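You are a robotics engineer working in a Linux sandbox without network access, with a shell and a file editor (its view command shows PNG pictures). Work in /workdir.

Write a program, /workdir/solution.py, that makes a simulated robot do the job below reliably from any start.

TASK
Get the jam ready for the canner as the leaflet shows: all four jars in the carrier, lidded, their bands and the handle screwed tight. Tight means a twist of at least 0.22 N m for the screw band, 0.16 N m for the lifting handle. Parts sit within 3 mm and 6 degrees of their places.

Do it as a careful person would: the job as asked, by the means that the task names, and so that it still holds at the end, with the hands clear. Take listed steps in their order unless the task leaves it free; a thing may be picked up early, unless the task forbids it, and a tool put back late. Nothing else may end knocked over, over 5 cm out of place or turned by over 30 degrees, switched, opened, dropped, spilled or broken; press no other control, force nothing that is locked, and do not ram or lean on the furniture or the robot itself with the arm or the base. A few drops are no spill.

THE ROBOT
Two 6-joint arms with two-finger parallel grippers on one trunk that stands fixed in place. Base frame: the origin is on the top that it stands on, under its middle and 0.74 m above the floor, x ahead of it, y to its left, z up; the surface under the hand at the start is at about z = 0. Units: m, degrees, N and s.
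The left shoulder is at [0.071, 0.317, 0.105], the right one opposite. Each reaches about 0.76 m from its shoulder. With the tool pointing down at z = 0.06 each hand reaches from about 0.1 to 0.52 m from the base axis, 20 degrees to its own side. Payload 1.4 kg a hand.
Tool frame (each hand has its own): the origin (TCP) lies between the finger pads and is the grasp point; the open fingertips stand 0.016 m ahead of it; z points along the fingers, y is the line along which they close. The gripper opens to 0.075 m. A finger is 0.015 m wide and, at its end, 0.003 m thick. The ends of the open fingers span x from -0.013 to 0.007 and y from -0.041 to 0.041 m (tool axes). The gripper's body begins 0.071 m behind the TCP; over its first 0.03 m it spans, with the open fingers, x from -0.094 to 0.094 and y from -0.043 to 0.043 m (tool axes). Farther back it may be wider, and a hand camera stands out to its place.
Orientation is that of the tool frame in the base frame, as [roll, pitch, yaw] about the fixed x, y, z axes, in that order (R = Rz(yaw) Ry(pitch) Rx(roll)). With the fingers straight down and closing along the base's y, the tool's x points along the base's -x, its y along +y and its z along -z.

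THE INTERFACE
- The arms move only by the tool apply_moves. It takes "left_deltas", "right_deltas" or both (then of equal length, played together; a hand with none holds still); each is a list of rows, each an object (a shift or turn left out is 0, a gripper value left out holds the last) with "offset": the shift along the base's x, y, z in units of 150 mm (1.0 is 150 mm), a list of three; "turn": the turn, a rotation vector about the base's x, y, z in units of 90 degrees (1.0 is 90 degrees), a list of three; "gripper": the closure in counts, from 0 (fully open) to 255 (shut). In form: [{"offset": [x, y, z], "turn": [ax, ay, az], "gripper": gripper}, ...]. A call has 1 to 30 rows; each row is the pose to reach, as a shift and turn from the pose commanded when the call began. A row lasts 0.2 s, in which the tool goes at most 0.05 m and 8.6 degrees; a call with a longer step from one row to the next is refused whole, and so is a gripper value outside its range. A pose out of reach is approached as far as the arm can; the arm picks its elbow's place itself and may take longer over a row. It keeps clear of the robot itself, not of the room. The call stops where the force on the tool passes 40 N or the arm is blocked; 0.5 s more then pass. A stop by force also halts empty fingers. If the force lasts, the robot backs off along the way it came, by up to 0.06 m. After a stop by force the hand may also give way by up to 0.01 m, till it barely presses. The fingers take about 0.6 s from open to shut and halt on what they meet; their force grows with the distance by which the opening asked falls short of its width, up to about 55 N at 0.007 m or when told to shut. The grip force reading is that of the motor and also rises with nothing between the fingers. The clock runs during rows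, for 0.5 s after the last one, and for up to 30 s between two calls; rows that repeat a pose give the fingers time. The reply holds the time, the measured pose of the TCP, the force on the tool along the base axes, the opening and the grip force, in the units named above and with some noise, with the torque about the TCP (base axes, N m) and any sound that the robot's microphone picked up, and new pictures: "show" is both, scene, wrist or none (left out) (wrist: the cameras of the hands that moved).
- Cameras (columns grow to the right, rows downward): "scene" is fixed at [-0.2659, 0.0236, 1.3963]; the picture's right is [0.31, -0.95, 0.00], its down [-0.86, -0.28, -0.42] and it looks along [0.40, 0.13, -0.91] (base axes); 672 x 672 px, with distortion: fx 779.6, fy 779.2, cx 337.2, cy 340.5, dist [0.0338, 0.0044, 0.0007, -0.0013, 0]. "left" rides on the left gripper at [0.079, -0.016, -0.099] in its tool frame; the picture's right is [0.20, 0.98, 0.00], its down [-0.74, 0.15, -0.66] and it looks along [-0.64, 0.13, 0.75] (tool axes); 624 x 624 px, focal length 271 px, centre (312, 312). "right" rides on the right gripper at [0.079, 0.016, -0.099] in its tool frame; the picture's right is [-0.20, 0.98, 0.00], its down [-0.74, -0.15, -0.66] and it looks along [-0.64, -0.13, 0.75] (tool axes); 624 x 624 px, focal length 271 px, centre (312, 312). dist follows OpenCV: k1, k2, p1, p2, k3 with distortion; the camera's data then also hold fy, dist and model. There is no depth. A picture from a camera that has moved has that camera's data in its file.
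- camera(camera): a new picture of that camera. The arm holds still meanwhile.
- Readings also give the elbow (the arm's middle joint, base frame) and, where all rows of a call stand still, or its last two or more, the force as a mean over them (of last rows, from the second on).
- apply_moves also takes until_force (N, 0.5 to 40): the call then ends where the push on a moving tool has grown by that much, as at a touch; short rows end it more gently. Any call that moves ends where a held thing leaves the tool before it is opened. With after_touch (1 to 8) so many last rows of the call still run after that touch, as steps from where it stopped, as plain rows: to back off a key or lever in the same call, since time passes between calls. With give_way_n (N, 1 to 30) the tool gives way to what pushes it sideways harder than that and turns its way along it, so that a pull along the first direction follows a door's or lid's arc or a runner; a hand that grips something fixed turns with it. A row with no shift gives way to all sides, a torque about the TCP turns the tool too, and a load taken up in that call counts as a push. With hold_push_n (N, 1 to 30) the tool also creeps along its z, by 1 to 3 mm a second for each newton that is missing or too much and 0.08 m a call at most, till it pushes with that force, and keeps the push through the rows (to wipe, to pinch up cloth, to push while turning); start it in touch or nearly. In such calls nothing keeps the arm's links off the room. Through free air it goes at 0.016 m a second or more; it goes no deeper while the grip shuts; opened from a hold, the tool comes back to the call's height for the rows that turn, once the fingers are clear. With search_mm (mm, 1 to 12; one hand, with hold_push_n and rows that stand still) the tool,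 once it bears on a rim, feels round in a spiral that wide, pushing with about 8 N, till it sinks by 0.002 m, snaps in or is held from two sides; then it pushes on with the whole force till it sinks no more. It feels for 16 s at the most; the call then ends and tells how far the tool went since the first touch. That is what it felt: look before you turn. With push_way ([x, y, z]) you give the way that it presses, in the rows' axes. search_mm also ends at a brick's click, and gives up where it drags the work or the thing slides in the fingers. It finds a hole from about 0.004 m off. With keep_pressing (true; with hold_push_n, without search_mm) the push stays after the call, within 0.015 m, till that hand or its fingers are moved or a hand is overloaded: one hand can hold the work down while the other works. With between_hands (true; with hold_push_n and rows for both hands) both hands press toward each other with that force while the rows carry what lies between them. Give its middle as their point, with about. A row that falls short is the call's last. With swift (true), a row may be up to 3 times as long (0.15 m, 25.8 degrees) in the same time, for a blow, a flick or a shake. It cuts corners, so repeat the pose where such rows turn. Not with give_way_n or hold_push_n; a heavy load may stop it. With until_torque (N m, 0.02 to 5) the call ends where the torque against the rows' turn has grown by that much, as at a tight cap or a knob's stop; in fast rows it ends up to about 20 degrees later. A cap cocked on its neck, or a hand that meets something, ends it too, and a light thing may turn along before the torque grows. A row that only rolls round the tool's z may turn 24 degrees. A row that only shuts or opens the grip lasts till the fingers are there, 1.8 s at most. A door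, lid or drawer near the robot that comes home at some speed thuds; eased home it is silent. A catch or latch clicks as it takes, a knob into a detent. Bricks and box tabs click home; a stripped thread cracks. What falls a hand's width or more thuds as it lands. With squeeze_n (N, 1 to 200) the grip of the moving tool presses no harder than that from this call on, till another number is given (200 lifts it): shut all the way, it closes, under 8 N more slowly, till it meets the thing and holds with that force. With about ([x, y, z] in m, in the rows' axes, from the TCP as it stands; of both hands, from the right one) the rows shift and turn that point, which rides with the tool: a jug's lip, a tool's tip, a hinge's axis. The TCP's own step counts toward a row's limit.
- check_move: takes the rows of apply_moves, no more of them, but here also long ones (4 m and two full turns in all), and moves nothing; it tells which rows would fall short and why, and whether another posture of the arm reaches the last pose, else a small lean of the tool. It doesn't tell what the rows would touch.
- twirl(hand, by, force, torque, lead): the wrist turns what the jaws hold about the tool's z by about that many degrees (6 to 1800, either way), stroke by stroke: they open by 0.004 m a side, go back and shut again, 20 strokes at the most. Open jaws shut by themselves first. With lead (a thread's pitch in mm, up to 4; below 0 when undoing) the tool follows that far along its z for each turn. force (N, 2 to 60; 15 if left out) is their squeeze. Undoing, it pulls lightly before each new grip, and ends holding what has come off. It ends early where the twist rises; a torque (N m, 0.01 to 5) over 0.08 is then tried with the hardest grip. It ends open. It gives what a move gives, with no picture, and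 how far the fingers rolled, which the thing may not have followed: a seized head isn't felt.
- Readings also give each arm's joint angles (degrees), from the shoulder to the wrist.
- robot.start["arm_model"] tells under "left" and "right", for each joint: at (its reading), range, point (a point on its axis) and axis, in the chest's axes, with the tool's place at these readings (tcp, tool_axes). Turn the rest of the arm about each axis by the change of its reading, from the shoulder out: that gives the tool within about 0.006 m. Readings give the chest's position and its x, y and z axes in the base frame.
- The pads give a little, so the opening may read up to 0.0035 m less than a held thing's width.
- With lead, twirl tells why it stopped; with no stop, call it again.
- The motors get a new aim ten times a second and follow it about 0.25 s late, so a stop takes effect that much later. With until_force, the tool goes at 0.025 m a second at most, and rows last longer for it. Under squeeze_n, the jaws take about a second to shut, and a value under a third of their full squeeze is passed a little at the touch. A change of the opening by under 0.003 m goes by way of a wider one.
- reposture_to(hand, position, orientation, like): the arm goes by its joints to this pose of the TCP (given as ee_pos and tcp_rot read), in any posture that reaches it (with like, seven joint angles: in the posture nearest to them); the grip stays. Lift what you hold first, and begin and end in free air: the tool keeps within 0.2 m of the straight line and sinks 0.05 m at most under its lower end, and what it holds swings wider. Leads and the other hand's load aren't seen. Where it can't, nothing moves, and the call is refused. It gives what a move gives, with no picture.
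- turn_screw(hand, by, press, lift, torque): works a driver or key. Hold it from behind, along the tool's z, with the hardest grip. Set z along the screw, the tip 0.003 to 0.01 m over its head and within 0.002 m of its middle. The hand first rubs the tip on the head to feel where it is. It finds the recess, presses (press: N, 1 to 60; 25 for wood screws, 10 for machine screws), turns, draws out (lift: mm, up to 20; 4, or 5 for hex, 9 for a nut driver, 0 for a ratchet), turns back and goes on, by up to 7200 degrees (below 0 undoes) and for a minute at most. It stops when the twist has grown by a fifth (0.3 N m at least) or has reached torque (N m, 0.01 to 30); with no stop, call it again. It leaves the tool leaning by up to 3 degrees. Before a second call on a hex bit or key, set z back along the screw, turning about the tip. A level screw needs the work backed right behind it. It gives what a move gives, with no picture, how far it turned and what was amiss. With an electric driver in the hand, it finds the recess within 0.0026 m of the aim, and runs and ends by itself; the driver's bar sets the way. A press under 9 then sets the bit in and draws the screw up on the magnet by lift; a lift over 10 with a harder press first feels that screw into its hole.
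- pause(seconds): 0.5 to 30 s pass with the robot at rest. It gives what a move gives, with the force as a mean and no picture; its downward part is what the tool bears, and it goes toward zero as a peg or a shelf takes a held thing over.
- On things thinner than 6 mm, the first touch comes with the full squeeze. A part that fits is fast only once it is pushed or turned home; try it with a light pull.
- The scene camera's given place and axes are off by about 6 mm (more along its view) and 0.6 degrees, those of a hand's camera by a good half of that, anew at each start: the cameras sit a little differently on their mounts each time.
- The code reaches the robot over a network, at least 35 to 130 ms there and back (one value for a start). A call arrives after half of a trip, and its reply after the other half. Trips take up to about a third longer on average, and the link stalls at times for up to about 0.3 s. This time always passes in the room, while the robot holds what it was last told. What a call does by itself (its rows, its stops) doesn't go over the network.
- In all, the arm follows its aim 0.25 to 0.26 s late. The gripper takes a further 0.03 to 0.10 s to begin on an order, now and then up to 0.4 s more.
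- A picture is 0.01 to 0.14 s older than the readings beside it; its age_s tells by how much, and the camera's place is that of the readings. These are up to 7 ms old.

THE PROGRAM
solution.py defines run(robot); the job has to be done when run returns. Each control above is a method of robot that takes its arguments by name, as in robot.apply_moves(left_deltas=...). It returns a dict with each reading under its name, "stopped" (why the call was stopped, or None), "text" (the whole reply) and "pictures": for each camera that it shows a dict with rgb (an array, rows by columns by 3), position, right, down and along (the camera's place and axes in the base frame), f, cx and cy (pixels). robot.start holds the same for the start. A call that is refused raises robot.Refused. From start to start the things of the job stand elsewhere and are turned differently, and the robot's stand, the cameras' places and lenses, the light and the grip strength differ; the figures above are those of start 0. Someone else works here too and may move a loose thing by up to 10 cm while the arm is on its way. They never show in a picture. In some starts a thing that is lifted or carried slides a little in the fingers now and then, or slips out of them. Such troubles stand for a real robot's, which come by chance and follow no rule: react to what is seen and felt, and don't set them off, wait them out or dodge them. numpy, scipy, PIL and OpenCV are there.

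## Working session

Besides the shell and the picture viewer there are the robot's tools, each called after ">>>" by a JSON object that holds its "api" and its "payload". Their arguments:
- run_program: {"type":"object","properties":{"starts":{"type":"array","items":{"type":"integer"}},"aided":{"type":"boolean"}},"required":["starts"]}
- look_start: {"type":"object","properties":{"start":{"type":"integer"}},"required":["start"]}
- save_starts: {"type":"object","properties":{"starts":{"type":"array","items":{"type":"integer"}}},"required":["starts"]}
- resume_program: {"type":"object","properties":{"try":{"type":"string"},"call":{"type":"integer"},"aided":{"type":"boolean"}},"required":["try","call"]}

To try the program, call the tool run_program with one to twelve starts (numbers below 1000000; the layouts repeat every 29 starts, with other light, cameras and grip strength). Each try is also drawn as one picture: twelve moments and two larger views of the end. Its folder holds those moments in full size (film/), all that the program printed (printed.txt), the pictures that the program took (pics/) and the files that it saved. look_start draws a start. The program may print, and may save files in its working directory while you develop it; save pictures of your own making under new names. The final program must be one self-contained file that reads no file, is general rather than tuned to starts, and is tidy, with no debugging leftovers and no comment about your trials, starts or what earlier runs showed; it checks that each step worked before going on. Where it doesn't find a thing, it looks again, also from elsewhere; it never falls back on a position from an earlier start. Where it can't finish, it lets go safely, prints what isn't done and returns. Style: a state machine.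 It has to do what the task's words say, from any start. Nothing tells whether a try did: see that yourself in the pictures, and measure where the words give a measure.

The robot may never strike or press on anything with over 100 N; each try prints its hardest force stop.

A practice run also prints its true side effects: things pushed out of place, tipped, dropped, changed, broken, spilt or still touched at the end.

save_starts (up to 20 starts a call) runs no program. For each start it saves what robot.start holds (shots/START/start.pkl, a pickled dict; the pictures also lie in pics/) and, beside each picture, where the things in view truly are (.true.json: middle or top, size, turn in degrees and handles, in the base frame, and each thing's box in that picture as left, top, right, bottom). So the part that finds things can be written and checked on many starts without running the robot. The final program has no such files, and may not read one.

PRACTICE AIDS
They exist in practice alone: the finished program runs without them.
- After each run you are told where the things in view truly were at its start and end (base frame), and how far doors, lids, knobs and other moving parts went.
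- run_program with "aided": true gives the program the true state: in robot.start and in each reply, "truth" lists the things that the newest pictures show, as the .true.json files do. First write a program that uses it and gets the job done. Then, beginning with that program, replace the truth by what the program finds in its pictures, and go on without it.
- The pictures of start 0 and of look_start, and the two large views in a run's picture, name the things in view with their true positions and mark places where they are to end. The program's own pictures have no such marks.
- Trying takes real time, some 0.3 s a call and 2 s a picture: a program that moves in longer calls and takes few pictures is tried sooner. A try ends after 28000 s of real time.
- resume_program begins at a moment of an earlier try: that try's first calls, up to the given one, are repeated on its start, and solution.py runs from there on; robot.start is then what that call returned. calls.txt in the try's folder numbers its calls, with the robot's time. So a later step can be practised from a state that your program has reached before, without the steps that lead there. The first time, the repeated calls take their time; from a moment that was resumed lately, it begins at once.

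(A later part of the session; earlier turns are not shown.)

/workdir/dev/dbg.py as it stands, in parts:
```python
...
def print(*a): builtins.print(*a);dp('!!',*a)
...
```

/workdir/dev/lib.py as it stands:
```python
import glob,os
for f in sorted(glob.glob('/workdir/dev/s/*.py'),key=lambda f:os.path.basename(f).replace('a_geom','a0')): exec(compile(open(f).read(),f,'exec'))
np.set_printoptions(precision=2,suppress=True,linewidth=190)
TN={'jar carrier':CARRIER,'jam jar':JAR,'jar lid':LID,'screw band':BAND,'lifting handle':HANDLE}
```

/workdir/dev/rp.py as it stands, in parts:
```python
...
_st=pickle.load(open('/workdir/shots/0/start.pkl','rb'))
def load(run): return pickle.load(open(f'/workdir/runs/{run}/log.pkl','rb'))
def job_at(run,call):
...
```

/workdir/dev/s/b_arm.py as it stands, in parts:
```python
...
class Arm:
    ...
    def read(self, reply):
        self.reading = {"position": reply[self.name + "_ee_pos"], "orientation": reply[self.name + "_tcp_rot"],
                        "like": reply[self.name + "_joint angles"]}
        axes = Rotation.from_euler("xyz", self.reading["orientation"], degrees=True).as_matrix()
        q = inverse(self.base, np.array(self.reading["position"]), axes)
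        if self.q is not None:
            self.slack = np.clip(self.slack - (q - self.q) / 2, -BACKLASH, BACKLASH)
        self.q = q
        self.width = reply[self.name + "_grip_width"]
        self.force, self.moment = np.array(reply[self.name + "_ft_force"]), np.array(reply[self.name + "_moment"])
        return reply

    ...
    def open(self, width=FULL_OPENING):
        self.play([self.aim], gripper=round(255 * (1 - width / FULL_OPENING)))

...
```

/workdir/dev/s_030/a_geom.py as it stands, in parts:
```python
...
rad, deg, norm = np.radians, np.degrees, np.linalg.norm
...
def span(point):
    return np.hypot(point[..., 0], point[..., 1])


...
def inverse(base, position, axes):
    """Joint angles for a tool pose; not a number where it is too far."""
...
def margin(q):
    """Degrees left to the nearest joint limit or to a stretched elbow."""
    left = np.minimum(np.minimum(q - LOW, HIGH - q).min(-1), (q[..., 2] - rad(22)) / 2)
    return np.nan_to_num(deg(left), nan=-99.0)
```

```bash
cd /workdir; for k in 4 8; do echo "== $k"; grep -n -B14 -m1 'recover: out of' runs/024_start$k/out.txt | cut -c1-250; done; echo == 7; grep -n -B12 -A28 -m1 'engage: out of' runs/024_start7/out.txt | cut -c1-250
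```

```text
== 4
89-[164 463s] check share 1.0 measured (array([-0.8,  0.7, -1.1]), 0.8) true (array([-0.8, -0.4,  0. ]), 0) 
90-[164 463s] choose === lid right lean 22 from [ 384.7 -210.7] r337 roll -50 to 1 [203.9 186.4] r507 roll -10 stroke None cost -1.1
91-[170 486s] approach seen-true [-0.2 -0.5 -0.5]
92-     settle [0.8 2.  0.4] -> [-1.2  1.3 -0.1] [0.7 1.  0.3] 1
93-     settle [ 0.   2.3 -0.3] -> [ 0.4  0.9 -0.7] [0.4 0.9 0.9] 4
94-[177 500s] grasp 
95-[178 502s] lift w 0.043 grip [-2.  -0.1 12.5] tilt [ 0.2 -1. ] sd [0.7 0.2 1. ] held True abs [-1.6  0.2 -0.2] truetilt 1
96-[180 511s] carry w 0.043 grip [-2.3 -0.2 11.7] tilt [-0.2 -1.2] sd [0.7 0.2 1. ] held True REL [-1.2 -3.5  3.5] dots True car True truetilt 2
97-     settle [-2.2 -0.  -2.3] -> [0.5 1.8 3.4] [ 0.  -0.2  0.6] 6
98-!! place: the lid doesn't go in
99-[190 529s] recover -> carry
100-!! carry: no clear route for the right arm
101-[191 531s] recover -> carry
102-!! carry: no clear route for the right arm
103:!! recover: out of the right arm's reach
== 8
122-[236 666s] regrip turned 180 w 0.0504 
123-[240 678s] screw turned 360 w 0.0504 [180 N20 F15/1 M-0.06 z-4.7] [360 N20 F17/2 M0.09 z-6.9]
124-[240 678s] tug None
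125-[244 687s] regrip turned 360 w 0.0504 
126-[246 691s] screw turned 410 w 0.0504 [360 N20 F18/1 M-0.05 z-6.1] [410 N20 F19/3 M0.06 z-6.7]
127-    text 256 ['taken']
128-[257 704s] tighten turned 490 w 0.0506 [410 N34 F25/8 M0.05 z-11.0] [420 N34 F30/9 M0.05 z-13.1] [430 N36 F30/7 M0.09 z-13.5] [440 N38 F32/10 M0.04 z-13.8] [450 N39 F29/9 M0.06 z-13.8] [460 N41 F30/8 M0.12 z-14.0] [470 N43 F37/13 M0.30 z-15.7] [4
129-[259 706s] release 
130-[260 708s] check share 0.54 measured (array([0.2, 1.1, 0.5]), 2.3) true (array([-0. , -0. , -0.5]), 0) yaw 14.0 below -59.0 diff 73.0
131-[260 708s] choose === band left lean 15 from [448.7   5.6] r488 roll 0 to 3 [452.7 249. ] r396 roll 0 stroke [ 90. -90.] cost -1.6
132-!! approach: the band isn't where it was
133-[265 724s] recover -> choose
134-[265 724s] choose === band left lean 8 from [449.9   5.7] r489 roll 50 to 3 [452.7 248.9] r396 roll 50 stroke [ 90. -90.] cost -1.4
135-!! approach: the band isn't where it was
136:!! recover: out of the left arm's reach
== 7
196-[379 947s] tighten turned 490 w 0.05 [440 N33 F46/9 M-0.03 z-13.5] [450 N33 F29/8 M0.04 z-13.8] [460 N35 F32/10 M0.09 z-14.6] [470 N35 F33/8 M0.26 z-15.2] [480 N36 F32/9 M0.36 z-15.6] [490 N36 F32/9 M0.31 z-16.0] yaw 121.0 below -77.0 diff 198.0
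197-[381 949s] release 
198-[382 951s] check share 0.5 measured (array([-1.3, -0.6,  1.6]), 1.1) true (array([-0.7, -0.7, -0.5]), 0) yaw 120.0 below -78.0 diff 198.0
199-[382 951s] choose === band right lean 35 from [ 494.5 -370.2] r440 roll 0 to 3 [461.   63.3] r541 roll 10 stroke [ 50. -40.] cost 1.0
200-[388 974s] approach seen-true [-0.6 -3.2 -0.5]
201-     settle [ 1.1 -3.3  2.6] -> [-1.3 -1.1  1.3] [0.3 1.4 1.4] 4
202-     settle [ 1.8 -1.7  1.8] -> [-2.2  0.1 -3.1] [0.8 2.  1.2] 6
203-[400 997s] grasp 
204-[401 999s] lift w 0.0504 grip [-0.5  0.2  8.9] tilt [ 0.3 -1.8] sd [0.6 0.2 0.8] held True abs [-0.4 -3.3 -1.9] truetilt 1
205-[403 1007s] carry w 0.05 grip [ 1.   0.2 14.6] tilt [ 0.2 -4.1] sd [0.6 0.2 1. ] held True REL [0.2 0.9 1.1] dots True car True truetilt 1
206-     settle [ 0.7 -0.6  2.3] -> [0.9 0.2 6. ] [0.1 0.4 0.3] 6
207-[412 1024s] place off [-0.8 -1.2 -1.2] F [3.6 1.4 2.8] -> engage
208:!! engage: out of the right arm's reach
209-[413 1026s] recover -> carry
210-[414 1029s] carry w 0.05 grip [ 1.7  0.2 13.7] tilt [ 0.2 -5.5] sd [0.5 0.2 0.8] held True REL [-0.1 -0.  -0.3] dots True car True truetilt 2
211-     settle [-1.5 -3.9 -4. ] -> [-1.5 -2.1  1.3] [-0.3  0.5  0.4] 6
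212-[423 1046s] place off [-1.9 -1.1 -2.2] F [3.  2.9 3.9] -> engage
213-!! engage: out of the right arm's reach
214-[424 1048s] recover -> carry
215-!! carry: no clear route for the right arm
216-[425 1050s] recover -> carry
217-[426 1052s] carry w 0.05 grip [ 1.8  0.2 13.5] tilt [ 0.2 -6.7] sd [0.4 0.2 0.7] held True REL [-0.6 -0.2 -0.4] dots True car True truetilt 2
218-     settle [-1.5 -5.5 -3.6] -> [-1.  -1.8 -4.8] [-0.6  1.8  2. ] 6
219-!! place: the band doesn't go in
220-[436 1071s] recover -> carry
221-[438 1078s] carry w 0.0504 grip [ 1.8  0.2 13.5] tilt [ 0.2 -6.7] sd [7.1 0.2 7.1] held False abs [-1.5  2.  -5.3] truetilt 89
222-     settle [-3.5  0.7  4.9] -> [-1.8  2.4  3.7] [0.1 1.2 1.8] 6
223-[447 1095s] place off [-1.9  3.4  7.8] F [-1.4 -2.7 12.9] -> release
224-[449 1097s] release 
225-[450 1099s] check 
226-[450 1099s] choose 
227-[495 1290s] survey 
228-   l [-0.2  0.4 -0.1 -0.1  0.6  0.4] [0.5 0.1 1.1 4.8 0.  4.3] sd [0.3 0.1 0.1 0.1 0.  0.2] [2.6 2.2 0.9 0.2 0.4 0.4]
229-   r [-0.3  0.7  0.3 -0.7  2.3 -1.7] [ 1.9 -1.2 -0.5  3.   0.8 -0.2] sd [0.3 0.1 0.2 0.1 0.1 0.3] [2.7 2.3 1.2 0.3 0.5 0.6]
230-   missing 1 n 1 C [408.2 102.9   0. ] leaflet (array([584.,  60.,   0.]), np.float64(5.0))
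231-!! No band is in sight and within reach.
232-[495 1290s] choose 
233-[496 1295s] finish 
234-!! Not in place: 1 band(s), 1 handle(s)
235-END calls 496 time 1294.8 cpu 107.023105452
```

```bash
cd /workdir/dev; diff s_024/e_plan.py s/e_plan.py; diff s_024/f_job.py s/f_job.py | head -120; diff s_024/b_arm.py s/b_arm.py
```

```text
5a6,7
> PUSH_BELOW = 0.038  # how far under the grip a side push must act for a jar not to tip
> STEP = rad(10)      # between the headings of a stroke
18c20,22
<     stroke: tuple = None    # the headings between which the hand can turn the part, clockwise
---
>     stroke: tuple = None    # the headings between which the hand can turn the part, clockwise, ...
>     firm_stroke: tuple = None   # ... and those between which it can also push it ...
>     side: float = 0.0       # ... with this force along the line of closing
24c28
<     twists: list = field(default_factory=list)
---
>     idle_twists: np.ndarray = None
26,27c30,32
<     def stroke_left(self):
<         return self.place_heading - self.stroke[1]
---
>     def run_left(self):
>         """How far the part is still to be turned before the first firm stroke."""
>         return self.thing.kind.thread.free_run - np.ptp(self.firm_stroke) - self.turned
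48a54,67
> def seat_wrench(arm, kind, q, press, side):
>     """The force and torque at the TCP that push a seated part sideways and press it down as far as the shoulder bears."""
>     axes = arm.pose(q)[1]
>     push, unit = (np.concatenate([force, np.cross(axes[..., 2] * kind.pad - UP * PUSH_BELOW, force)], -1)
>                   for force in np.broadcast_arrays(side * axes[..., 1], -UP))
>     most = (MOST_STRAIN[1] - arm.strain(q, push)[..., 1]) / abs(arm.strain(q, unit)[..., 1])
>     return push + np.minimum(press, most)[..., None] * unit
> 
> 
> def reach_cost(arm, point):
>     """An arm that is stretched out is less exact and less strong."""
>     return (max(span(point - arm.base) - 0.36, 0) / 0.08) ** 2
> 
> 
183,190c202,204
<     def wrench(self, kind, foot, axes, press, side):
<         """The force and torque at the TCP that press a seated part down and, by a share, toward the carrier's middle."""
<         force = press * (side * (self.world.centre() - at(foot, 0)) / POCKET_CIRCLE - UP)
<         return np.concatenate(np.broadcast_arrays(force, np.cross(axes[..., 2] * kind.pad, force)), -1)
< 
<     def stroke(self, arm, kind, foot, lean):
<         """The longest clockwise run of headings through which the hand can turn a part on its seat, or None."""
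<         headings = bearing(foot - arm.base) + rad(np.arange(90, -91, -10))
---
>     def strokes(self, arm, kind, foot, lean):
>         """How the hand can screw a part on, as fields of an errand, or None."""
>         headings = bearing(foot - arm.base) + np.arange(9, -10, -1) * STEP
193d206
<         aim = q + arm.strain(q, self.wrench(kind, foot, axes, 1.1 * kind.thread.firm_press, kind.thread.side))
195,197c208,220
<         free &= (own_room(arm, aim, balls) > 0.008) & (margin(aim) > 1)
<         run = max((run[free[run]] for run in np.split(np.arange(len(free)), np.flatnonzero(~free))), key=len)
<         return (headings[run[0]], headings[run[-1]]) if len(run) > 6 else None
---
> 
>         def longest_run(press, side, most):
>             strain = arm.strain(q, seat_wrench(arm, kind, q, press, side))
>             loads = np.nan_to_num(abs(strain / MOST_STRAIN), nan=9)
>             able = free & (own_room(arm, q + strain, balls) > 0.008) & (margin(q + strain) > 2) & (loads.max(1) < 1.01)
>             runs = [np.arange(first, min(first + most + 1, first + np.cumprod(able[first:]).sum())) for first in range(len(q))]
>             run = max(runs, key=lambda run: len(run) - (loads[run] ** 2).sum() / 100)
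>             return len(run) - (loads[run] ** 2).sum() / 100, tuple(headings[run[[0, -1]]]) if len(run) > 5 else None, side
> 
>         stroke = longest_run(kind.thread.press, 0, 18)[1]
>         _, firm_stroke, side = max((longest_run(kind.thread.firm_press, way * kind.thread.side, 9) for way in (1, -1)),
>                                    key=lambda run: run[0])
>         return stroke and firm_stroke and {"stroke": stroke, "firm_stroke": firm_stroke, "side": side}
205,207c228,232
<                 stroke = self.stroke(arm, kind, foot, LEANS[lean]) if kind.thread and np.isfinite(cost) else None
<                 if kind.thread:
<                     cost += 3 / (stroke[0] - stroke[1]) if stroke else np.inf
---
>                 ending = {"place_heading": heading, "seat": number}
>                 if kind.thread and np.isfinite(cost):
>                     strokes = self.strokes(arm, kind, foot, LEANS[lean])
>                     cost += 3 / np.ptp(strokes["stroke"]) + 1 / np.ptp(strokes["firm_stroke"]) if strokes else np.inf
>                     ending.update(strokes or {})
209c234
<                     ways.append((cost + far_first, lean, {"place_heading": heading, "seat": number, "stroke": stroke}))
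---
>                     ways.append((cost + far_first + reach_cost(arm, foot), lean, ending))
225,226c250,251
<                 errand.cost = (cost + costs[lean] + 2 * span(source - self.target(errand)) - 3 * thing.clearest
<                                + self.setbacks[thing.kind, arm, errand.lean])
---
>                 errand.cost = (cost + costs[lean] + reach_cost(arm, source) / 4 + 2 * span(source - self.target(errand))
>                                - 3 * thing.clearest + self.setbacks[thing.kind, arm, errand.lean])
260c285,286
<                 picks = {arm: self.grips(arm, kind, spot)[0] + 2 * span(spot - self.world.centre()) for arm in arms}
---
>                 picks = {arm: self.grips(arm, kind, spot)[0] + reach_cost(arm, spot) / 4 + 2 * span(spot - self.world.centre())
>                          for arm in arms}
3a4
> MOST_IDLE_TWIST = 0.25
12c13
<         self.errand, self.active = None, None
---
>         self.errand, self.active, self.doubts = None, None, []
80c81
<         """Turn the hand about the seated part's axis and press; a clockwise turn screws the part on."""
---
>         """Turn the hand clockwise about the seated part's axis; with a press, that screws the part on."""
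82,87c83,88
<         angles = np.linspace(0, angle, int(abs(angle) / pace) + 2 if angle else 6)[1:]
<         turned = errand.turned + np.maximum(angles, 0)
<         feet = at(self.planner.target(errand), np.maximum(kind.rest - kind.thread.pitch * turned / rad(360), kind.home))
<         positions, axes = self.pose_for(feet, angles)
<         errand.place_heading, errand.turned = errand.place_heading - angle, turned[-1]
<         arm.follow(arm.joints(positions, axes), self.planner.wrench(kind, feet[-1], axes[-1], press, side), hold=0)
---
>         height = max(kind.rest - kind.thread.pitch * errand.turned / rad(360), kind.home)
>         foot = at(self.planner.target(errand), self.world.carried(*arm.pose())[0][2] if press else height)
>         path = arm.joints(*self.pose_for(foot, np.linspace(0, angle, int(abs(angle) / pace) + 2 if angle else 6)[1:]))
>         errand.place_heading -= angle
>         errand.turned += max(angle, 0) if press else 0
>         arm.follow(path, seat_wrench(arm, kind, path[-1], press, side), hold=0)
114c115
<         if not self.world.dots_seen_in:
---
>         if not self.world.attuned:
218,220c219
<         self.turn(min(errand.stroke_left(), thread.free_run - errand.turned), thread.press)
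<         if errand.stroke_left() > rad(15):
<             return self.tighten
---
>         self.turn(min(errand.place_heading - errand.stroke[1], errand.run_left()), thread.press)
238c237
<         """Open, go back to where the stroke begins and grip again."""
---
>         """Open, go back to where the next stroke begins and grip again."""
239a239
>         firm = errand.run_left() < 3 * STEP
242c242
<         self.turn(min(errand.place_heading - errand.stroke[0], 0), pace=rad(7))
---
>         self.turn(errand.place_heading - (errand.firm_stroke if firm else errand.stroke)[0], pace=rad(7))
244c244
<         return self.screw if errand.turned < kind.thread.free_run - rad(20) else self.tighten
---
>         return self.tighten if firm else self.screw
247,257c247,256
<         """Go on in short steps, with the press kept just under the robot's force limit, till the twist stays high."""
<         errand, arm, kind = self.errand, self.errand.arm, self.errand.thing.kind
<         press = wanted = kind.thread.firm_press - errand.attempts
<         self.turn(0, press, kind.thread.side)
<         while errand.stroke_left() > rad(5):
<             self.turn(min(rad(10), errand.stroke_left()), press, kind.thread.side, pace=rad(3.5))
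<             errand.twists.append(arm.moment[2])
<             if sum(errand.twists[-3:]) / 3 >= kind.thread.tight:
<                 self.turn(0)
<                 return self.release
<             press = min(press + np.clip(0.6 * (wanted - norm(arm.force)), -4, 2), 1.3 * wanted)
---
>         """One firm stroke, in short steps. In the first one the part still runs freely, which shows what the twist
>         reads by itself at each heading; the part is tight once the twist stays well over that."""
>         errand, arm, thread = self.errand, self.errand.arm, self.errand.thing.kind.thread
>         press, twists, tight = thread.firm_press - errand.attempts, [], False
>         self.turn(0, press, errand.side)
>         while errand.place_heading - errand.firm_stroke[1] > STEP / 2 and not tight:
>             self.turn(STEP, press, errand.side, pace=rad(3.5))
>             twists.append(arm.moment[2])
>             if errand.idle_twists is not None:
>                 tight = (twists - errand.idle_twists[:len(twists)])[-3:].sum() / 3 >= thread.tight
259,262c258,264
<         if errand.turned > kind.thread.free_run + rad(600):
<             errand.attempts = MOST_ATTEMPTS
<             raise Trouble(f"the {kind.name} doesn't get tight")
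<         return self.regrip
---
>         if errand.idle_twists is None:
>             errand.idle_twists = np.minimum(twists, MOST_IDLE_TWIST)
>         if not tight and errand.turned < thread.free_run + rad(400):
>             return self.regrip
>         if not tight:
>             self.doubts.append(f"a {errand.thing.kind.name} may not be tight")
>         return self.release
298c300
<         errand.pick_heading, errand.twists, errand.let_go = errand.place_heading, [], False
---
>         errand.pick_heading, errand.let_go = errand.place_heading, False
309c311
<             return self.finish if self.troubles >= MOST_TROUBLES else self.choose if world.dots_seen_in else self.seek_carrier
---
>             return self.finish if self.troubles >= MOST_TROUBLES else self.choose if world.attuned else self.seek_carrier
315c317,318
<             errand.place_heading = errand.place_heading + wrap(heading_and_lean(arm.pose()[1])[0] - errand.place_heading)
---
>             short = wrap(heading_and_lean(arm.pose()[1])[0] - errand.place_heading)
>             errand.place_heading, errand.turned = errand.place_heading + short, errand.turned - max(short, 0)
340,341c343,345
<         left = [f"{len(self.world.empty_seats(kind))} {kind.name}(s)" for kind in PARTS if self.world.empty_seats(kind)]
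<         print("Not in place: " + ", ".join(left) if left else "The jam is ready for the canner.")
---
>         left = [f"{len(self.world.empty_seats(kind))} {kind.name}(s) not in place"
>                 for kind in PARTS if self.world.empty_seats(kind)] + self.doubts
>         print("Not done: " + ", ".join(left) if left else "The jam is ready for the canner.")
26,28c26,32
<     def update(self, index, residual, gate=np.inf):
<         """Fit residual(states), scaled to unit noise, unless that takes a step of over `gate` sigmas."""
<         x, probes = self.x, np.vstack([np.zeros(len(self.x)), 1e-6 * np.eye(len(self.x))[index]])
---
>     def update(self, index, residual, gate=np.inf, play=0.0):
>         """Fit residual(states), scaled to unit noise, unless that takes a step of over `gate` sigmas.
> 
>         With play, the states may have changed by that much since they were last fitted.
>         """
>         x, cov, probes = self.x, self.cov.copy(), np.vstack([np.zeros(len(self.x)), 1e-6 * np.eye(len(self.x))[index]])
>         cov[index, index] += np.square(play)
32c36
<             cross = self.cov[:, index] @ jac.T
---
>             cross = cov[:, index] @ jac.T
38c42
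<         cov = self.cov - cross @ weight @ cross.T
---
>         cov -= cross @ weight @ cross.T
```

```bash
cd /workdir/dev; cat > /tmp/q.py <<'E'
import sys,pickle;import numpy as np
np.set_printoptions(precision=1,suppress=True,linewidth=200)
exec(open('/workdir/dev/s/a_geom.py').read())
run,lo,hi=sys.argv[1],int(sys.argv[2]),int(sys.argv[3])
L,V=pickle.load(open(f'/workdir/runs/{run}/log.pkl','rb'))
for c,(n,k,o) in enumerate(L,1):
    if lo<=c<=hi:
        h=k.get('hand') or next((x.split('_')[0] for x in k if x.endswith('_deltas')),None)
        if not h: continue
        b=np.array([.06,.3*(1 if h=='left' else -1),0]);R=Rotation.from_euler('xyz',o[h+'_tcp_rot'],degrees=True).as_matrix();p=np.array(o[h+'_ee_pos']);q=inverse(b,p,R)
        print(c,n,h,len(k.get(h+'_deltas',[])),'p',p*1e3,'r%.0f'%(span(p-b)*1e3),'q',deg(q),'m %.1f'%margin(q),'w',o[h+'_grip_width'],'F',o[h+'_ft_force'],o['stopped'] or '')
E
python /tmp/q.py 024_start4 178 195; python /tmp/q.py 024_start8 261 275; python /tmp/q.py 024_start7 400 416
```

```text
178 apply_moves right 7 p [ 377.  -206.1   35.2] r331 q [ 18.6  11.5 111.9  45.2 -15.4 -49.5] m 42.8 w 0.043 F [0.2, 0.7, -3.0] 
179 apply_moves right 22 p [319.1  56.6 138.8] r441 q [ 54.3  31.9  60.   70.4  -6.6 -22.2] m 17.6 w 0.043 F [-3.5, -3.5, -2.2] 
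180 apply_moves right 15 p [198.9 180.7 112.1] r500 q [73.8 49.8 36.  74.8 -2.  -8.1] m 7.0 w 0.043 F [1.7, 4.5, 0.7] 
181 apply_moves right 4 p [200.3 178.5 104.1] r499 q [73.8 48.7 39.7 72.6 -2.5 -8.3] m 8.9 w 0.043 F [1.0, 3.1, 0.9] 
182 apply_moves right 7 p [201.  180.8 114.4] r501 q [ 73.8  50.3  34.5  75.7  -3.  -10.1] m 6.3 w 0.043 F [-1.1, -1.6, -0.5] 
183 apply_moves right 7 p [202.3 177.9 103.1] r499 q [73.8 48.2 41.  71.7 -3.1 -7.5] m 9.5 w 0.043 F [-2.1, -2.5, -2.1] 
184 apply_moves right 7 p [201.7 179.4 115.7] r500 q [73.8 48.8 37.  74.2 -3.3 -9.7] m 7.5 w 0.043 F [-0.8, -2.5, 0.0] 
185 apply_moves right 7 p [203.  179.8 106.5] r501 q [73.7 52.4 32.2 77.3 -3.1 -8. ] m 5.1 w 0.043 F [-2.1, -4.0, -1.8] 
186 apply_moves right 7 p [201.2 175.6 103.3] r496 q [73.8 46.7 43.7 70.3 -3.1 -8.1] m 10.8 w 0.043 F [-0.8, -1.7, -1.7] 
187 apply_moves right 7 p [202.7 180.3 109.3] r501 q [73.7 48.  40.1 71.7 -3.  -8. ] m 9.0 w 0.043 F [-0.9, -4.7, -1.8] 
188 apply_moves right 4 p [202.3 177.9 100.3] r499 q [73.7 47.8 42.3 70.7 -3.  -8.5] m 10.2 w 0.043 F [0.6, 2.4, 0.1] 
189 apply_moves right 5 p [202.2 177.7  99.2] r498 q [73.7 47.  44.  69.5 -3.  -8.5] m 11.0 w 0.043 F [0.4, 4.1, 6.4] 
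190 apply_moves right 7 p [204.6 178.8 120.4] r500 q [73.1 52.8 28.4 79.9 -2.  -8.4] m 3.2 w 0.043 F [-1.4, -2.4, -1.2] 
191 apply_moves right 4 p [205.3 179.9 123.7] r501 q [73.1 58.4 16.5 86.5 -2.1 -8.4] m -2.8 w 0.043 F [0.2, -1.2, -0.4] 
261 apply_moves left 1 p [360.4 226.4 129. ] r309 q [-13.1   0.5 102.7  60.6 -10.6 -38.6] m 27.4 w 0.0696 F [0.2, -0.1, -1.0] 
262 apply_moves left 20 p [453.3 -14.6 145.3] r504 q [-38.1  48.8  30.5  77.3  -1.2   1.7] m 4.2 w 0.0696 F [-4.4, 3.3, -2.6] 
263 apply_moves left 1 p [454.3 -15.6 147.4] r505 q [-38.1  48.6  30.6  76.8  -1.2   1.8] m 4.3 w 0.0696 F [-3.3, 3.7, -2.4] 
264 apply_moves left 4 p [459.8 -18.8 149.2] r511 q [-38.1  49.4  28.9  76.3  -1.    1.7] m 3.5 w 0.0696 F [-1.5, 1.5, -1.3] 
265 apply_moves left 15 p [249.3  -3.8 213.9] r358 q [-61.3  10.   73.6  77.4  19.1  54.7] m 10.6 w 0.0696 F [1.6, -2.2, 2.2] 
266 apply_moves left 1 p [249.1  -3.5 213.8] r358 q [-61.4  10.   73.6  77.5  19.1  54.7] m 10.5 w 0.0696 F [1.7, -2.6, 1.2] 
267 apply_moves left 16 p [469.4 -16.7  90.7] r518 q [-35.5  54.7  32.   77.    4.5  49.4] m 5.0 w 0.0696 F [-5.2, 3.4, -1.9] 
268 apply_moves left 1 p [470.5 -17.4  92.7] r519 q [-35.5  54.8  31.4  77.1   4.6  49.4] m 4.7 w 0.0696 F [-4.8, 2.4, -2.3] 
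400 apply_moves right 2 p [ 487.1 -364.6   19.3] r432 q [ -7.8  19.6 109.9  16.9  -1.8   1.3] m 44.0 w 0.0504 F [-0.9, 0.4, -0.7] 
401 apply_moves right 7 p [ 488.1 -364.5   30.1] r433 q [ -7.4  19.5 107.1  20.9  -2.7   1.3] m 42.5 w 0.0504 F [-0.6, -0.2, -1.9] 
402 apply_moves right 22 p [506.4 -41.5 134.4] r516 q [30.1 35.2 59.7 52.1  2.2  8.7] m 18.8 w 0.0504 F [-3.8, -1.5, -2.4] 
403 apply_moves right 12 p [460.7  63.9 115.5] r541 q [42.  43.6 49.6 54.7  3.6 11.1] m 13.8 w 0.05 F [3.4, 3.0, 1.4] 
404 apply_moves right 4 p [459.5  60.7 120.9] r538 q [42.  45.7 44.1 59.8  3.2 11. ] m 11.1 w 0.05 F [-4.0, -4.3, -2.1] 
405 apply_moves right 7 p [460.7  60.7 127. ] r539 q [41.8 46.  42.4 60.8  3.3 10.3] m 10.2 w 0.05 F [-4.2, -3.5, -1.9] 
406 apply_moves right 7 p [460.6  59.5 119.9] r538 q [41.8 47.9 39.9 63.   3.6 12.1] m 9.0 w 0.05 F [-1.1, -0.5, -0.6] 
407 apply_moves right 7 p [461.1  60.9 126.9] r540 q [41.7 48.5 37.5 64.3  4.  12.1] m 7.8 w 0.05 F [-4.4, -4.4, -2.0] 
408 apply_moves right 7 p [458.2  59.  118.1] r536 q [41.7 45.3 45.3 59.4  3.9 11.2] m 11.6 w 0.05 F [-2.9, -1.7, -1.7] 
409 apply_moves right 7 p [461.2  61.6 125.7] r540 q [41.7 45.3 43.9 59.4  3.8 11. ] m 11.0 w 0.05 F [-2.5, -1.3, -1.7] 
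410 apply_moves right 7 p [460.4  60.6 124.5] r539 q [41.7 46.4 42.  61.2  3.9 11. ] m 10.0 w 0.05 F [-3.5, -2.8, -1.7] 
411 apply_moves right 5 p [459.1  60.9 109.8] r538 q [42.  46.1 45.6 58.7  3.4 10.8] m 11.8 w 0.05 F [4.1, 3.1, 0.3] 
412 apply_moves right 6 p [458.6  60.7  99. ] r538 q [42.  44.9 50.4 54.9  3.3 10.8] m 14.2 w 0.05 F [3.6, 1.4, 2.8] 
413 apply_moves right 9 p [456.8  57.2 116.6] r534 q [42.  49.1 38.1 65.3  2.9 10.8] m 8.1 w 0.05 F [-2.2, -2.4, -3.2] 
414 apply_moves right 11 p [460.4  54.8 116.4] r535 q [40.8 52.6 31.3 70.3  7.8 20.7] m 4.6 w 0.05 F [4.3, 4.1, -0.1] 
415 apply_moves right 4 p [460.3  55.5 116. ] r535 q [40.8 51.5 33.5 68.7  8.  20.7] m 5.8 w 0.05 F [3.0, 3.8, 0.2] 
416 apply_moves right 7 p [461.2  56.9 122.1] r537 q [40.8 51.8 31.7 69.5  8.5 21.9] m 4.9 w 0.05 F [-1.8, -0.7, -2.1] 
```

```bash
cd /workdir; for k in 0 1 3 10; do echo "== $k"; awk '/=== handle/{f=1} f' runs/024_start$k/out.txt | grep -v -E 'regrip turned [0-9]+ w [0-9.]+ $|screw|tug None' | cut -c1-420; done; echo; awk '/=== handle/{f=1} f' runs/024_start2/out.txt | cut -c1-200 | head -40
```

```text
== 0
[473 1174s] choose === handle left lean 22 from [245.2 438.4] r231 roll 50 to 0 [397.9 180.7] r358 roll 50 stroke [ 80. -80.] cost -1.2
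[477 1186s] approach seen-true [1.5 1.9 0. ]
     settle [-0.1  1.1  0.3] -> [-0.1  1.1  0.3] [-0.1  0.2 -0.3] 0
     settle [ 1.   0.3 -0. ] -> [ 1.   0.3 -0. ] [-0.2  0.2  0.2] 0
[479 1190s] grasp 
[480 1192s] lift w 0.0312 grip [0.5 0.1 4.1] tilt [-0.8 -1.5] sd [0.5 0.2 0.7] held True abs [-0.3  4.   0.2] truetilt 1
[482 1200s] carry w 0.0312 grip [0.2 0.1 4.1] tilt [-1.  -1.8] sd [0.6 0.2 0.8] held True REL [ 0.2  1.9 -0.9] dots True car True truetilt 2
     settle [-1.5 -0.  -3.3] -> [-0.1 -0.5 -1.5] [-0.4 -0.2  2.3] 1
[486 1207s] place off [-3.4  0.5  2.2] F [ 2.7 -1.1  6.3] -> engage
[488 1210s] engage turned 0 w 0.0308 
[494 1224s] tug (np.float64(0.2), array([-4.5,  0.6, -7. ]))
    text 572 ['taken']
[573 1396s] tighten turned 1440 w 0.0308 [1280 N14 F15/1 M-0.06 z-3.9] [1290 N14 F15/3 M0.03 z-4.5] [1300 N13 F13/2 M0.06 z-4.2] [1310 N14 F14/1 M0.04 z-4.4] [1320 N14 F13/1 M0.04 z-4.4] [1330 N15 F13/2 M0.08 z-4.5] [1340 N15 F14/2 M0.05 z-4.8] [1350 N15 F15/2 M0.06 z-4.8] [1360 N14 F13/2 M0.08 z-4.8] [1370 N15 F12/2 M0.07 z-5.1] [1380 N16 F15/1 M0.11 z-5.3] [1390 N16 F14/2 M0.08 z-5.2] [1400 N16 F15/2 M0.04 z-5.3] [
    text 591 ['taken']
[592 1423s] tighten turned 1560 w 0.0306 [1440 N14 F16/1 M-0.04 z-4.3] [1450 N14 F14/1 M0.03 z-4.7] [1460 N14 F14/2 M0.05 z-4.7] [1470 N14 F13/2 M0.05 z-4.7] [1480 N15 F15/1 M0.10 z-5.0] [1490 N14 F13/0 M0.11 z-5.0] [1500 N15 F13/2 M0.08 z-5.1] [1510 N15 F16/2 M0.06 z-5.2] [1520 N14 F11/0 M0.06 z-4.9] [1530 N16 F11/1 M0.11 z-5.2] [1540 N18 F16/2 M0.22 z-6.1] [1550 N17 F15/1 M0.32 z-5.9] [1560 N16 F14/3 M0.66 z-5.9] y
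[594 1426s] release 
[595 1428s] check share 0.93 measured (array([ 0.4,  0.3, -1.6]), 1.8) true (array([0., 0., 0.]), 0) yaw -28.0 below 118.0 diff 214.0
[595 1428s] choose 
[597 1436s] finish 
!! The jam is ready for the canner.
END calls 597 time 1435.5 cpu 87.793122667
== 1
[439 1053s] choose === handle left lean 22 from [188.7 325. ] r131 roll 20 to 0 [197.   81.9] r258 roll 0 stroke [ 90. -90.] cost -1.3
[443 1067s] approach seen-true [-1.5 -0.3  0. ]
     settle [ 0.7  2.2 -0.2] -> [1.3 0.  0.1] [-0.2 -0.   0.2] 1
     settle [-1.2 -0.4  0.4] -> [-1.2 -0.4  0.4] [-0.3 -0.1  0.2] 0
[446 1073s] grasp 
[447 1075s] lift w 0.0311 grip [-1.7  0.   5.6] tilt [-1.4 -1.2] sd [0.6 0.2 0.8] held True abs [-0.3  2.9 -1.8] truetilt 1
[449 1082s] carry w 0.0311 grip [-1.8 -0.   5.6] tilt [-1.6 -1.2] sd [0.5 0.2 0.7] held True REL [ 1.5 -0.3 -0.8] dots True car True truetilt 3
     settle [-0.8  2.2 -2. ] -> [ 0.6 -0.4 -1.1] [ 0.1 -0.2 -0.5] 6
[458 1098s] place off [-2.3  3.7  2.2] F [-0.1  0.8  9.3] -> engage
[460 1103s] engage turned 0 w 0.0309 
[466 1118s] tug (np.float64(0.1), array([-0.9,  3. , -5.7]))
    text 536 ['taken']
[537 1274s] tighten turned 1440 w 0.0306 [1300 N14 F8/1 M0.02 z-6.5] [1310 N14 F14/1 M0.05 z-6.7] [1320 N14 F14/1 M0.05 z-6.6] [1330 N14 F12/0 M0.07 z-6.6] [1340 N16 F16/1 M0.03 z-6.9] [1350 N15 F15/1 M0.07 z-6.9] [1360 N14 F13/2 M0.05 z-6.7] [1370 N15 F13/2 M0.08 z-6.8] [1380 N15 F13/2 M0.06 z-7.1] [1390 N16 F13/1 M0.10 z-7.1] [1400 N16 F14/1 M0.09 z-7.0] [1410 N16 F13/3 M0.07 z-7.2] [1420 N16 F14/1 M0.07 z-7.2] [14
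    text 546 ['taken']
[547 1290s] tighten turned 1470 w 0.0309 [1440 N14 F12/3 M-0.09 z-6.8] [1450 N14 F13/2 M0.21 z-7.1] [1460 N14 F14/4 M0.31 z-6.9] [1470 N15 F15/2 M0.97 z-7.1] yaw 68.0 below 94.0 diff 334.0
[549 1292s] release 
[551 1298s] check share 0.63 measured (array([ 2.2, -0.8, -1.6]), 3.1) true (array([0., 0., 0.]), 0) yaw 65.0 below 91.0 diff 334.0
[551 1298s] choose 
[553 1306s] finish 
!! The jam is ready for the canner.
END calls 553 time 1305.5 cpu 78.776662216
== 3
[425 1056s] choose === handle left lean 22 from [116.4 401.5] r116 roll 20 to 0 [339.7 230.2] r288 roll 0 stroke [ 90. -90.] cost -1.1
[429 1069s] approach seen-true [-1.5  1.7  0. ]
     settle [-1.5  0.3  1. ] -> [-1.5  0.3  1. ] [-0.1  0.1 -0. ] 0
     settle [-1.5 -0.3  0.7] -> [-0.1 -0.3  0. ] [-0.4  0.1  1.3] 1
[432 1075s] grasp 
[433 1077s] lift w 0.0311 grip [-0.3 -0.   3.3] tilt [-1. -1.] sd [0.5 0.2 0.7] held True abs [-3.9  1.1  0.1] truetilt 1
[435 1085s] carry w 0.0311 grip [-0.1 -0.1  3.1] tilt [-1.2 -1.3] sd [0.5 0.2 0.6] held True REL [ 2.5  1.9 -2.6] dots False car False truetilt 2
     settle [-2.8  0.5  0. ] -> [-0.7  0.2 -0.1] [ 0.5 -0.1 -0.6] 5
[443 1100s] place off [-5.4  1.5  0.8] F [-0.3 -0.5  7.5] -> engage
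[445 1105s] engage turned 0 w 0.0308 
[451 1120s] tug (np.float64(0.0), array([ 0.2,  1.1, -9.2]))
    text 521 ['taken']
[522 1278s] tighten turned 1440 w 0.0304 [1300 N14 F12/1 M0.07 z-5.1] [1310 N14 F13/1 M0.05 z-5.1] [1320 N14 F13/1 M0.05 z-5.3] [1330 N15 F13/0 M0.07 z-5.5] [1340 N16 F14/0 M0.04 z-5.6] [1350 N16 F12/2 M0.05 z-6.0] [1360 N17 F14/2 M0.09 z-6.3] [1370 N17 F15/2 M0.07 z-6.4] [1380 N16 F13/1 M0.07 z-6.3] [1390 N17 F14/1 M0.08 z-6.5] [1400 N17 F14/2 M0.05 z-6.4] [1410 N17 F15/1 M0.05 z-6.4] [1420 N16 F14/1 M0.05 z-6.4] [1
    text 530 ['taken']
[531 1293s] tighten turned 1460 w 0.0304 [1440 N14 F13/1 M-0.12 z-4.9] [1450 N14 F16/3 M0.30 z-4.9] [1460 N13 F13/2 M0.37 z-4.8] yaw -44.0 below -124.0 diff 80.0
[533 1295s] release 
[536 1306s] check share 0.9 measured (array([ 1.7, -0.8, -2.3]), 1.4) true (array([0., 0., 0.]), 0) yaw -45.0 below -124.0 diff 79.0
[536 1306s] choose 
[538 1313s] finish 
!! The jam is ready for the canner.
END calls 538 time 1312.6 cpu 83.802380177
== 10
[413 1000s] choose === handle left lean 22 from [300.  356.2] r246 roll -50 to 0 [388.  203.9] r342 roll -40 stroke [ 70. -70.] cost -1.2
[416 1012s] approach seen-true [0.6 1.3 0. ]
     settle [ 1.  -1.1 -0.4] -> [ 1.  -1.1 -0.4] [-0.   0.2 -0.3] 0
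     settle [-0.3 -1.2 -0.4] -> [-0.3 -1.2 -0.4] [-0.   0.4 -0.4] 0
[418 1016s] grasp 
[419 1018s] lift w 0.0308 grip [-1.4  0.1  2.7] tilt [-0.9 -1. ] sd [0.8 0.3 1.2] held True abs [3.3 0.  1.7] truetilt 1
[421 1025s] carry w 0.0308 grip [-0.6  0.   4.4] tilt [-1.  -1.3] sd [0.6 0.2 0.7] held True REL [ 1.2  0.1 -1.7] dots True car True truetilt 2
     settle [-1.1  0.3 -0.3] -> [-0.3  0.2 -0.2] [ 0.3 -0.2 -1.8] 1
[425 1031s] place off [-3.5  0.1  2.4] F [2.2 0.  5.5] -> engage
[428 1038s] engage turned 0 w 0.0305 
[434 1051s] tug (np.float64(0.4), array([-4.1,  0.1, -6. ]))
    text 507 ['taken']
[508 1218s] tighten turned 1400 w 0.0308 [1300 N14 F15/1 M0.09 z-4.3] [1310 N14 F15/1 M0.09 z-4.3] [1320 N14 F12/0 M0.06 z-4.3] [1330 N15 F10/3 M0.07 z-4.2] [1340 N17 F16/3 M0.06 z-4.5] [1350 N16 F16/3 M0.08 z-4.5] [1360 N15 F15/1 M0.11 z-4.4] [1370 N14 F15/2 M0.05 z-4.6] [1380 N14 F13/2 M0.06 z-4.5] [1390 N14 F15/2 M0.07 z-4.5] [1400 N14 F14/2 M0.06 z-4.4] yaw 8.0 below -94.0 diff 102.0
    text 527 ['taken']
[528 1245s] tighten turned 1540 w 0.0308 [1400 N14 F14/1 M-0.02 z-4.5] [1410 N14 F15/1 M0.08 z-5.0] [1420 N14 F13/1 M0.08 z-5.0] [1430 N14 F15/1 M0.05 z-4.8] [1440 N13 F14/1 M0.09 z-4.8] [1450 N14 F15/1 M0.06 z-4.8] [1460 N13 F12/1 M0.08 z-4.7] [1470 N14 F15/2 M0.04 z-5.0] [1480 N13 F13/2 M0.07 z-4.9] [1490 N14 F13/1 M0.03 z-4.9] [1500 N14 F14/2 M0.05 z-4.8] [1510 N14 F13/2 M0.08 z-4.9] [1520 N15 F14/2 M0.10 z-5.0] [
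    text 534 ['taken']
[535 1257s] tighten turned 1550 w 0.0308 [1540 N14 F18/1 M-0.16 z-4.6] [1550 N14 F17/4 M0.91 z-5.0] yaw -135.0 below -94.0 diff 319.0
[537 1260s] release 
[538 1262s] check share 0.86 measured (array([ 1.2,  0. , -1.9]), 3.3) true (array([0., 0., 0.]), 0) yaw -135.0 below -95.0 diff 320.0
[538 1262s] choose 
[540 1269s] finish 
!! The jam is ready for the canner.
END calls 540 time 1268.7 cpu 87.187973379

[437 1058s] choose === handle left lean 29 from [562.1 392.4] r511 roll 0 to 0 [384.4 201.2] r339 roll 0 stroke [ 90. -80.] cost -0.2
[440 1068s] approach seen-true [-8.4 -1.   0. ]
     settle [5.  1.8 2.1] -> [-0.6  0.6 -0.2] [ 0.1 -0.1 -0.3] 1
     settle [-0.9 -0.1 -1. ] -> [-0.9 -0.1 -1. ] [-0.4  0.3  0.3] 0
[443 1074s] grasp 
[444 1076s] lift w 0.0311 grip [-4.   0.1  5. ] tilt [-0.6 -3.3] sd [0.6 0.2 0.7] held True abs [ 0.4  2.1 -0.9] truetilt 1
[446 1082s] carry w 0.0311 grip [-3.6  0.2  4.4] tilt [-0.6 -3.2] sd [0.5 0.1 0.7] held True REL [-0.8  1.7  1.4] dots False car False truetilt 4
     settle [-1.9  0.7 -1.5] -> [-0.6 -0.1 -1.6] [ 0.5  0.4 -0.6] 5
!! place: the handle doesn't go in
[455 1098s] recover -> carry
[456 1103s] carry w 0.0311 grip [-3.3  0.1  4.1] tilt [-0.6 -2.8] sd [0.5 0.1 0.7] held True REL [-1.6 -0.1  0.4] dots True car True truetilt 3
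     settle [-1.3  0.6 -3.3] -> [-0.4 -0.3 -2.1] [-0.2 -0.   2.3] 3
!! place: the handle doesn't go in
[463 1115s] recover -> carry
[465 1121s] carry w 0.0311 grip [-3.2  0.2  4.1] tilt [-0.5 -2.8] sd [0.5 0.1 0.7] held True REL [-0.5  1.5  0.7] dots True car True truetilt 4
     settle [-1.1  0.1 -0.9] -> [-0.2  0.  -1.3] [ 0.5 -0.2 -1.2] 1
!! place: the handle doesn't go in
[470 1129s] recover -> carry
[471 1134s] carry w 0.0311 grip [-3.4  0.2  4.3] tilt [-0.5 -2.6] sd [0.5 0.1 0.6] held True REL [-1.4  1.   0.7] dots False car False truetilt 4
     settle [-1.6  0.5 -3.8] -> [ 0.7 -0.5 -1.1] [ 0.3 -0.3 -0.8] 6
!! place: the handle doesn't go in
[481 1151s] recover -> carry
[483 1158s] carry w 0.0311 grip [-3.1  0.2  3.8] tilt [-0.4 -1.2] sd [0.4 0.1 0.6] held True abs [-3.6 -1.6  0.3] truetilt 4
     settle [-0.8  0.3 -0.5] -> [-0.8  0.3 -0.5] [ 0.6  0.4 -0.1] 0
[486 1162s] place off [-2.6  3.1  0.3] F [ 1.  -1.2  5.7] -> release
[488 1165s] release 
[489 1167s] check 
[489 1167s] choose 
[506 1237s] survey 
   l [ 0.2  0.6 -0.9  3.6  1.2 -5.8] [-1.7  0.5  0.1  3.6 -4.  -5.2] sd [0.3 0.1 0.1 0.1 0.1 0.2] [2.6 2.2 1.  0.2 0.3 0.3]
   r [ 0.2  0.7 -0.2 -2.3  0.7 -2.3] [ 2.1 -2.  -0.7  7.8  2.9 -2.4] sd [0.3 0.1 0.2 0.2 0.1 0.3] [2.6 2.3 1.  0.5 0.5 0.7]
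   missing 0 n 1 C [384.4 201.3   0. ] leaflet (array([600., 136.,   0.]), np.float64(-5.0))
[506 1237s] choose === handle left lean 15 from [182.5  11. ] r314 roll 30 to 0 [384.4 201.3] r339 roll 50 stroke [ 90. -90.] cost -0.3
!! approach: the handle isn't where it was
[514 1264s] recover -> choose
[514 1264s] choose 
[531 1333s] survey 
   l [ 0.2  0.6 -0.8  3.6  1.2 -5.8] [-1.2  1.3 -0.1  3.5 -4.  -5.2] sd [0.3 0.1 0.1 0.1 0.  0.2] [2.6 2.2 1.  0.2 0.3 0.3]
   r [ 0.2  0.7 -0.  -2.4  0.7 -2.3] [ 2.6 -1.4 -0.4  7.8  2.9 -2.3] sd [0.3 0.1 0.2 0.2 0.1 0.3] [2.6 2.4 1.1 0.4 0.5 0.7]
   missing 0 n 1 C [384.5 201.3   0. ] leaflet (array([600., 136.,   0.]), np.float64(-5.0))
```

```bash
cd /workdir/dev; cat held.sh p_held.py rs.py; sed -n 1,40p rp.py
```

```text
#!/bin/bash
# held.sh start:call,... [cols]
rm -rf /tmp/h; mkdir /tmp/h; runs=$(echo $1 | tr ',' '\n' | cut -d: -f1 | sort -un | sed "s/^/${RUN:-024}_start/" | paste -sd,)
WANT=$1 python rb.py x $runs p_held.py | cut -c1-300
python -c "
import glob,cv2;from sheet import sheet
sheet([cv2.imread(f) for f in sorted(glob.glob('/tmp/h/*'))],${2:-4},450)"
# save crops of find_held's traces for chosen calls
import os,inspect
WANT=os.environ['WANT'].split(',');_tr=View.trace;_col=View.collar
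def where():
    fr=inspect.currentframe();n=[]
    while fr:
        n.append(fr.f_code.co_name)
        if fr.f_code.co_name=='replay': return fr.f_locals['run'][9:]+':'+str(fr.f_locals['call']),n,fr.f_locals['im'],fr.f_locals['W']
        fr=fr.f_back
def trace(s,kind,foot,axes=np.eye(3),reach=.3):
    t=_tr(s,kind,foot,axes,reach);w,n,im,W=where()
    if w in WANT and ('find_held' in n or 'measure' in n or 'find_parts' in n and span(foot-s.arm.pose()[0])<.05):
        p=s.project((foot+axes[:,2]*kind.height*.55)[None])[0];h=100;x0,y0=(p-h).astype(int);k=2.25
        big=cv2.resize(np.pad(im,((300,300),(300,300),(0,0)))[y0+300:y0+300+2*h,x0+300:x0+300+2*h],(450,450),interpolation=cv2.INTER_CUBIC)
        P=s.project(foot+np.vstack([polar(r,np.arange(96)*np.pi/48,z) for r,z in kind.rings])@axes.T)
        cv2.polylines(big,[cv2.convexHull(np.int32((P-[x0,y0]+.5)*k))],True,(255,255,0),1)
        if t:
            m=t[0];px=s.project(foot+m.points@axes.T);px=px+m.normals*(m.offsets-(px*m.normals).sum(1))[:,None]
            for q in px: cv2.circle(big,tuple(((q-[x0,y0]+.5)*k).astype(int)),2,(255,0,255),-1)
        if kind is HANDLE and (c:=s.collar(foot,axes)): cv2.circle(big,tuple(((c.offsets-[x0,y0]+.5)*k).astype(int)),3,(0,255,0),-1)
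        cv2.putText(big,f'{w} {n[2]} {reach} n{t and len(t[0].points)} {t and round(t[1],2)}',(3,14),0,.5,(255,255,0),1,cv2.LINE_AA)
        cv2.imwrite(f"/tmp/h/{int(w.split(':')[0]):02d}_{int(w.split(':')[1]):04d}_{len(os.listdir('/tmp/h')):03d}.png",big)
    return t
View.trace=trace
import pickle,sys,numpy as np
np.set_printoptions(precision=1,suppress=True,linewidth=200)
R=pickle.load(open(f'/tmp/rb_{sys.argv[1]}.pkl','rb'));nm=lambda r:f"{r['run'].replace('024_start','')}:{r['call']}"
for k in('jar','lid','band','handle'):
    A=[r for r in R if r['kind']==k and 'rel' in r and abs(r['rel'][2])<15]
    if not A: continue
    E=np.array([[r['rel']@r['radial'],np.cross(r['radial'],r['rel'])[2],r['rel'][2]] for r in A]);h=np.hypot(E[:,0],E[:,1])
    print(k,len(A),'mean',E.mean(0),'sd',E.std(0),'rms xy %.2f'%np.sqrt((h**2).mean()),'worst',[(nm(A[i]),round(float(h[i]),1)) for i in np.argsort(-h)[:5]])
    H=[r for r in R if r['kind']==k and 'found' in r];print('    not found',[nm(r) for r in H if not r['found']],'tilt off',[(nm(r),round(float(r['tilt']),1),r['truetilt']) for r in H if 'truetilt' in r and abs(r['tilt']-r['truetilt'])>2.5])
print('no carrier',[nm(r) for r in R if 'rel' in r and not r['car']])
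print('unseen',[(nm(r),r['kind']) for r in R if r['state']=='approach' and r['there'] and not r['seen']])
print('ghosts',[(nm(r),r['ghosts']) for r in R if r.get('ghosts')])
C=[r for r in R if 'shows' in r and r['true']]
print('check alarms',[(nm(r),r['kind'],bool(r['shows']),bool(r['crooked']),r['true'][1]) for r in C if not r['shows'] or r['crooked'] and r['kind']!='jar' or r['true'][1]>4])

N=np.concatenate([r['nis'] for r in R if 'nis' in r]);print('fits',len(N),'mean step^2 %.2f'%N.mean(),'gated',(N==25).sum())
X=np.array([x for r in R for x,sd in r.get('errors',[])]);u=np.r_[[57.3]*6,[1e3]*6,[57.3]*(X.shape[1]-12)];print('errors mean',(X*u).mean(0),'\n sd',(X*u).std(0))
G=np.array([r['grip'][:3]*1e3-[0,0,dict(jar=4,lid=12.5,band=8,handle=4)[r['kind']]] for r in R if r['state']=='lift' and 'grip' in r]);print('grip',G.mean(0),G.std(0))
if len(sys.argv)>2:
    for r in R:
        for x,sd in r.get('errors',[]): print(r['run'][4:],np.degrees(x[:6]),x[6:12]*1e3,np.degrees(x[15:]),np.degrees(sd[15:]))
# helpers to replay logged views offline
exec(open('lib.py').read())
import pickle,types,base64,zlib,io,glob
_st=pickle.load(open('/workdir/shots/0/start.pkl','rb'))
def load(run): return pickle.load(open(f'/workdir/runs/{run}/log.pkl','rb'))
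def job_at(run,call):
    f=[f for f in sorted(glob.glob(f'/workdir/runs/{run}/snap_*')) if int(f.split('snap_')[1][:4])<=call][-1]
    class U(pickle.Unpickler):
        def persistent_load(s,p): return None if p=='robot' else 'view' if p=='view' else globals()[p[1]] if p[0]=='cls' else globals()[p[1].upper()]
    return U(io.BytesIO(zlib.decompress(base64.b64decode(open(f).read())))).load()
def view_of(W,v):
    a=[a for a in W.arms if a.name==v['hand']][0];a.q=v['q'];a.slack=np.zeros(6);a.width=v['width'];a.mount=v['mount'];a.table_colour=v['table']
    im=cv2.imdecode(v['jpg'],1);im=np.pad(im,((0,624-len(im)),(0,0),(0,0)))
    return View(a,dict(rgb=im,f=v['f'],cx=312,cy=312)),im
def true_of(v,kind):
    return [(np.array(t['centre'])-UP*{CARRIER:.013,JAR:.035,LID:.0075,BAND:.0105,HANDLE:.062}[kind],t['tilt'],t['yaw']) for t in v['truth'] if TN.get(t['name']) is kind]
```

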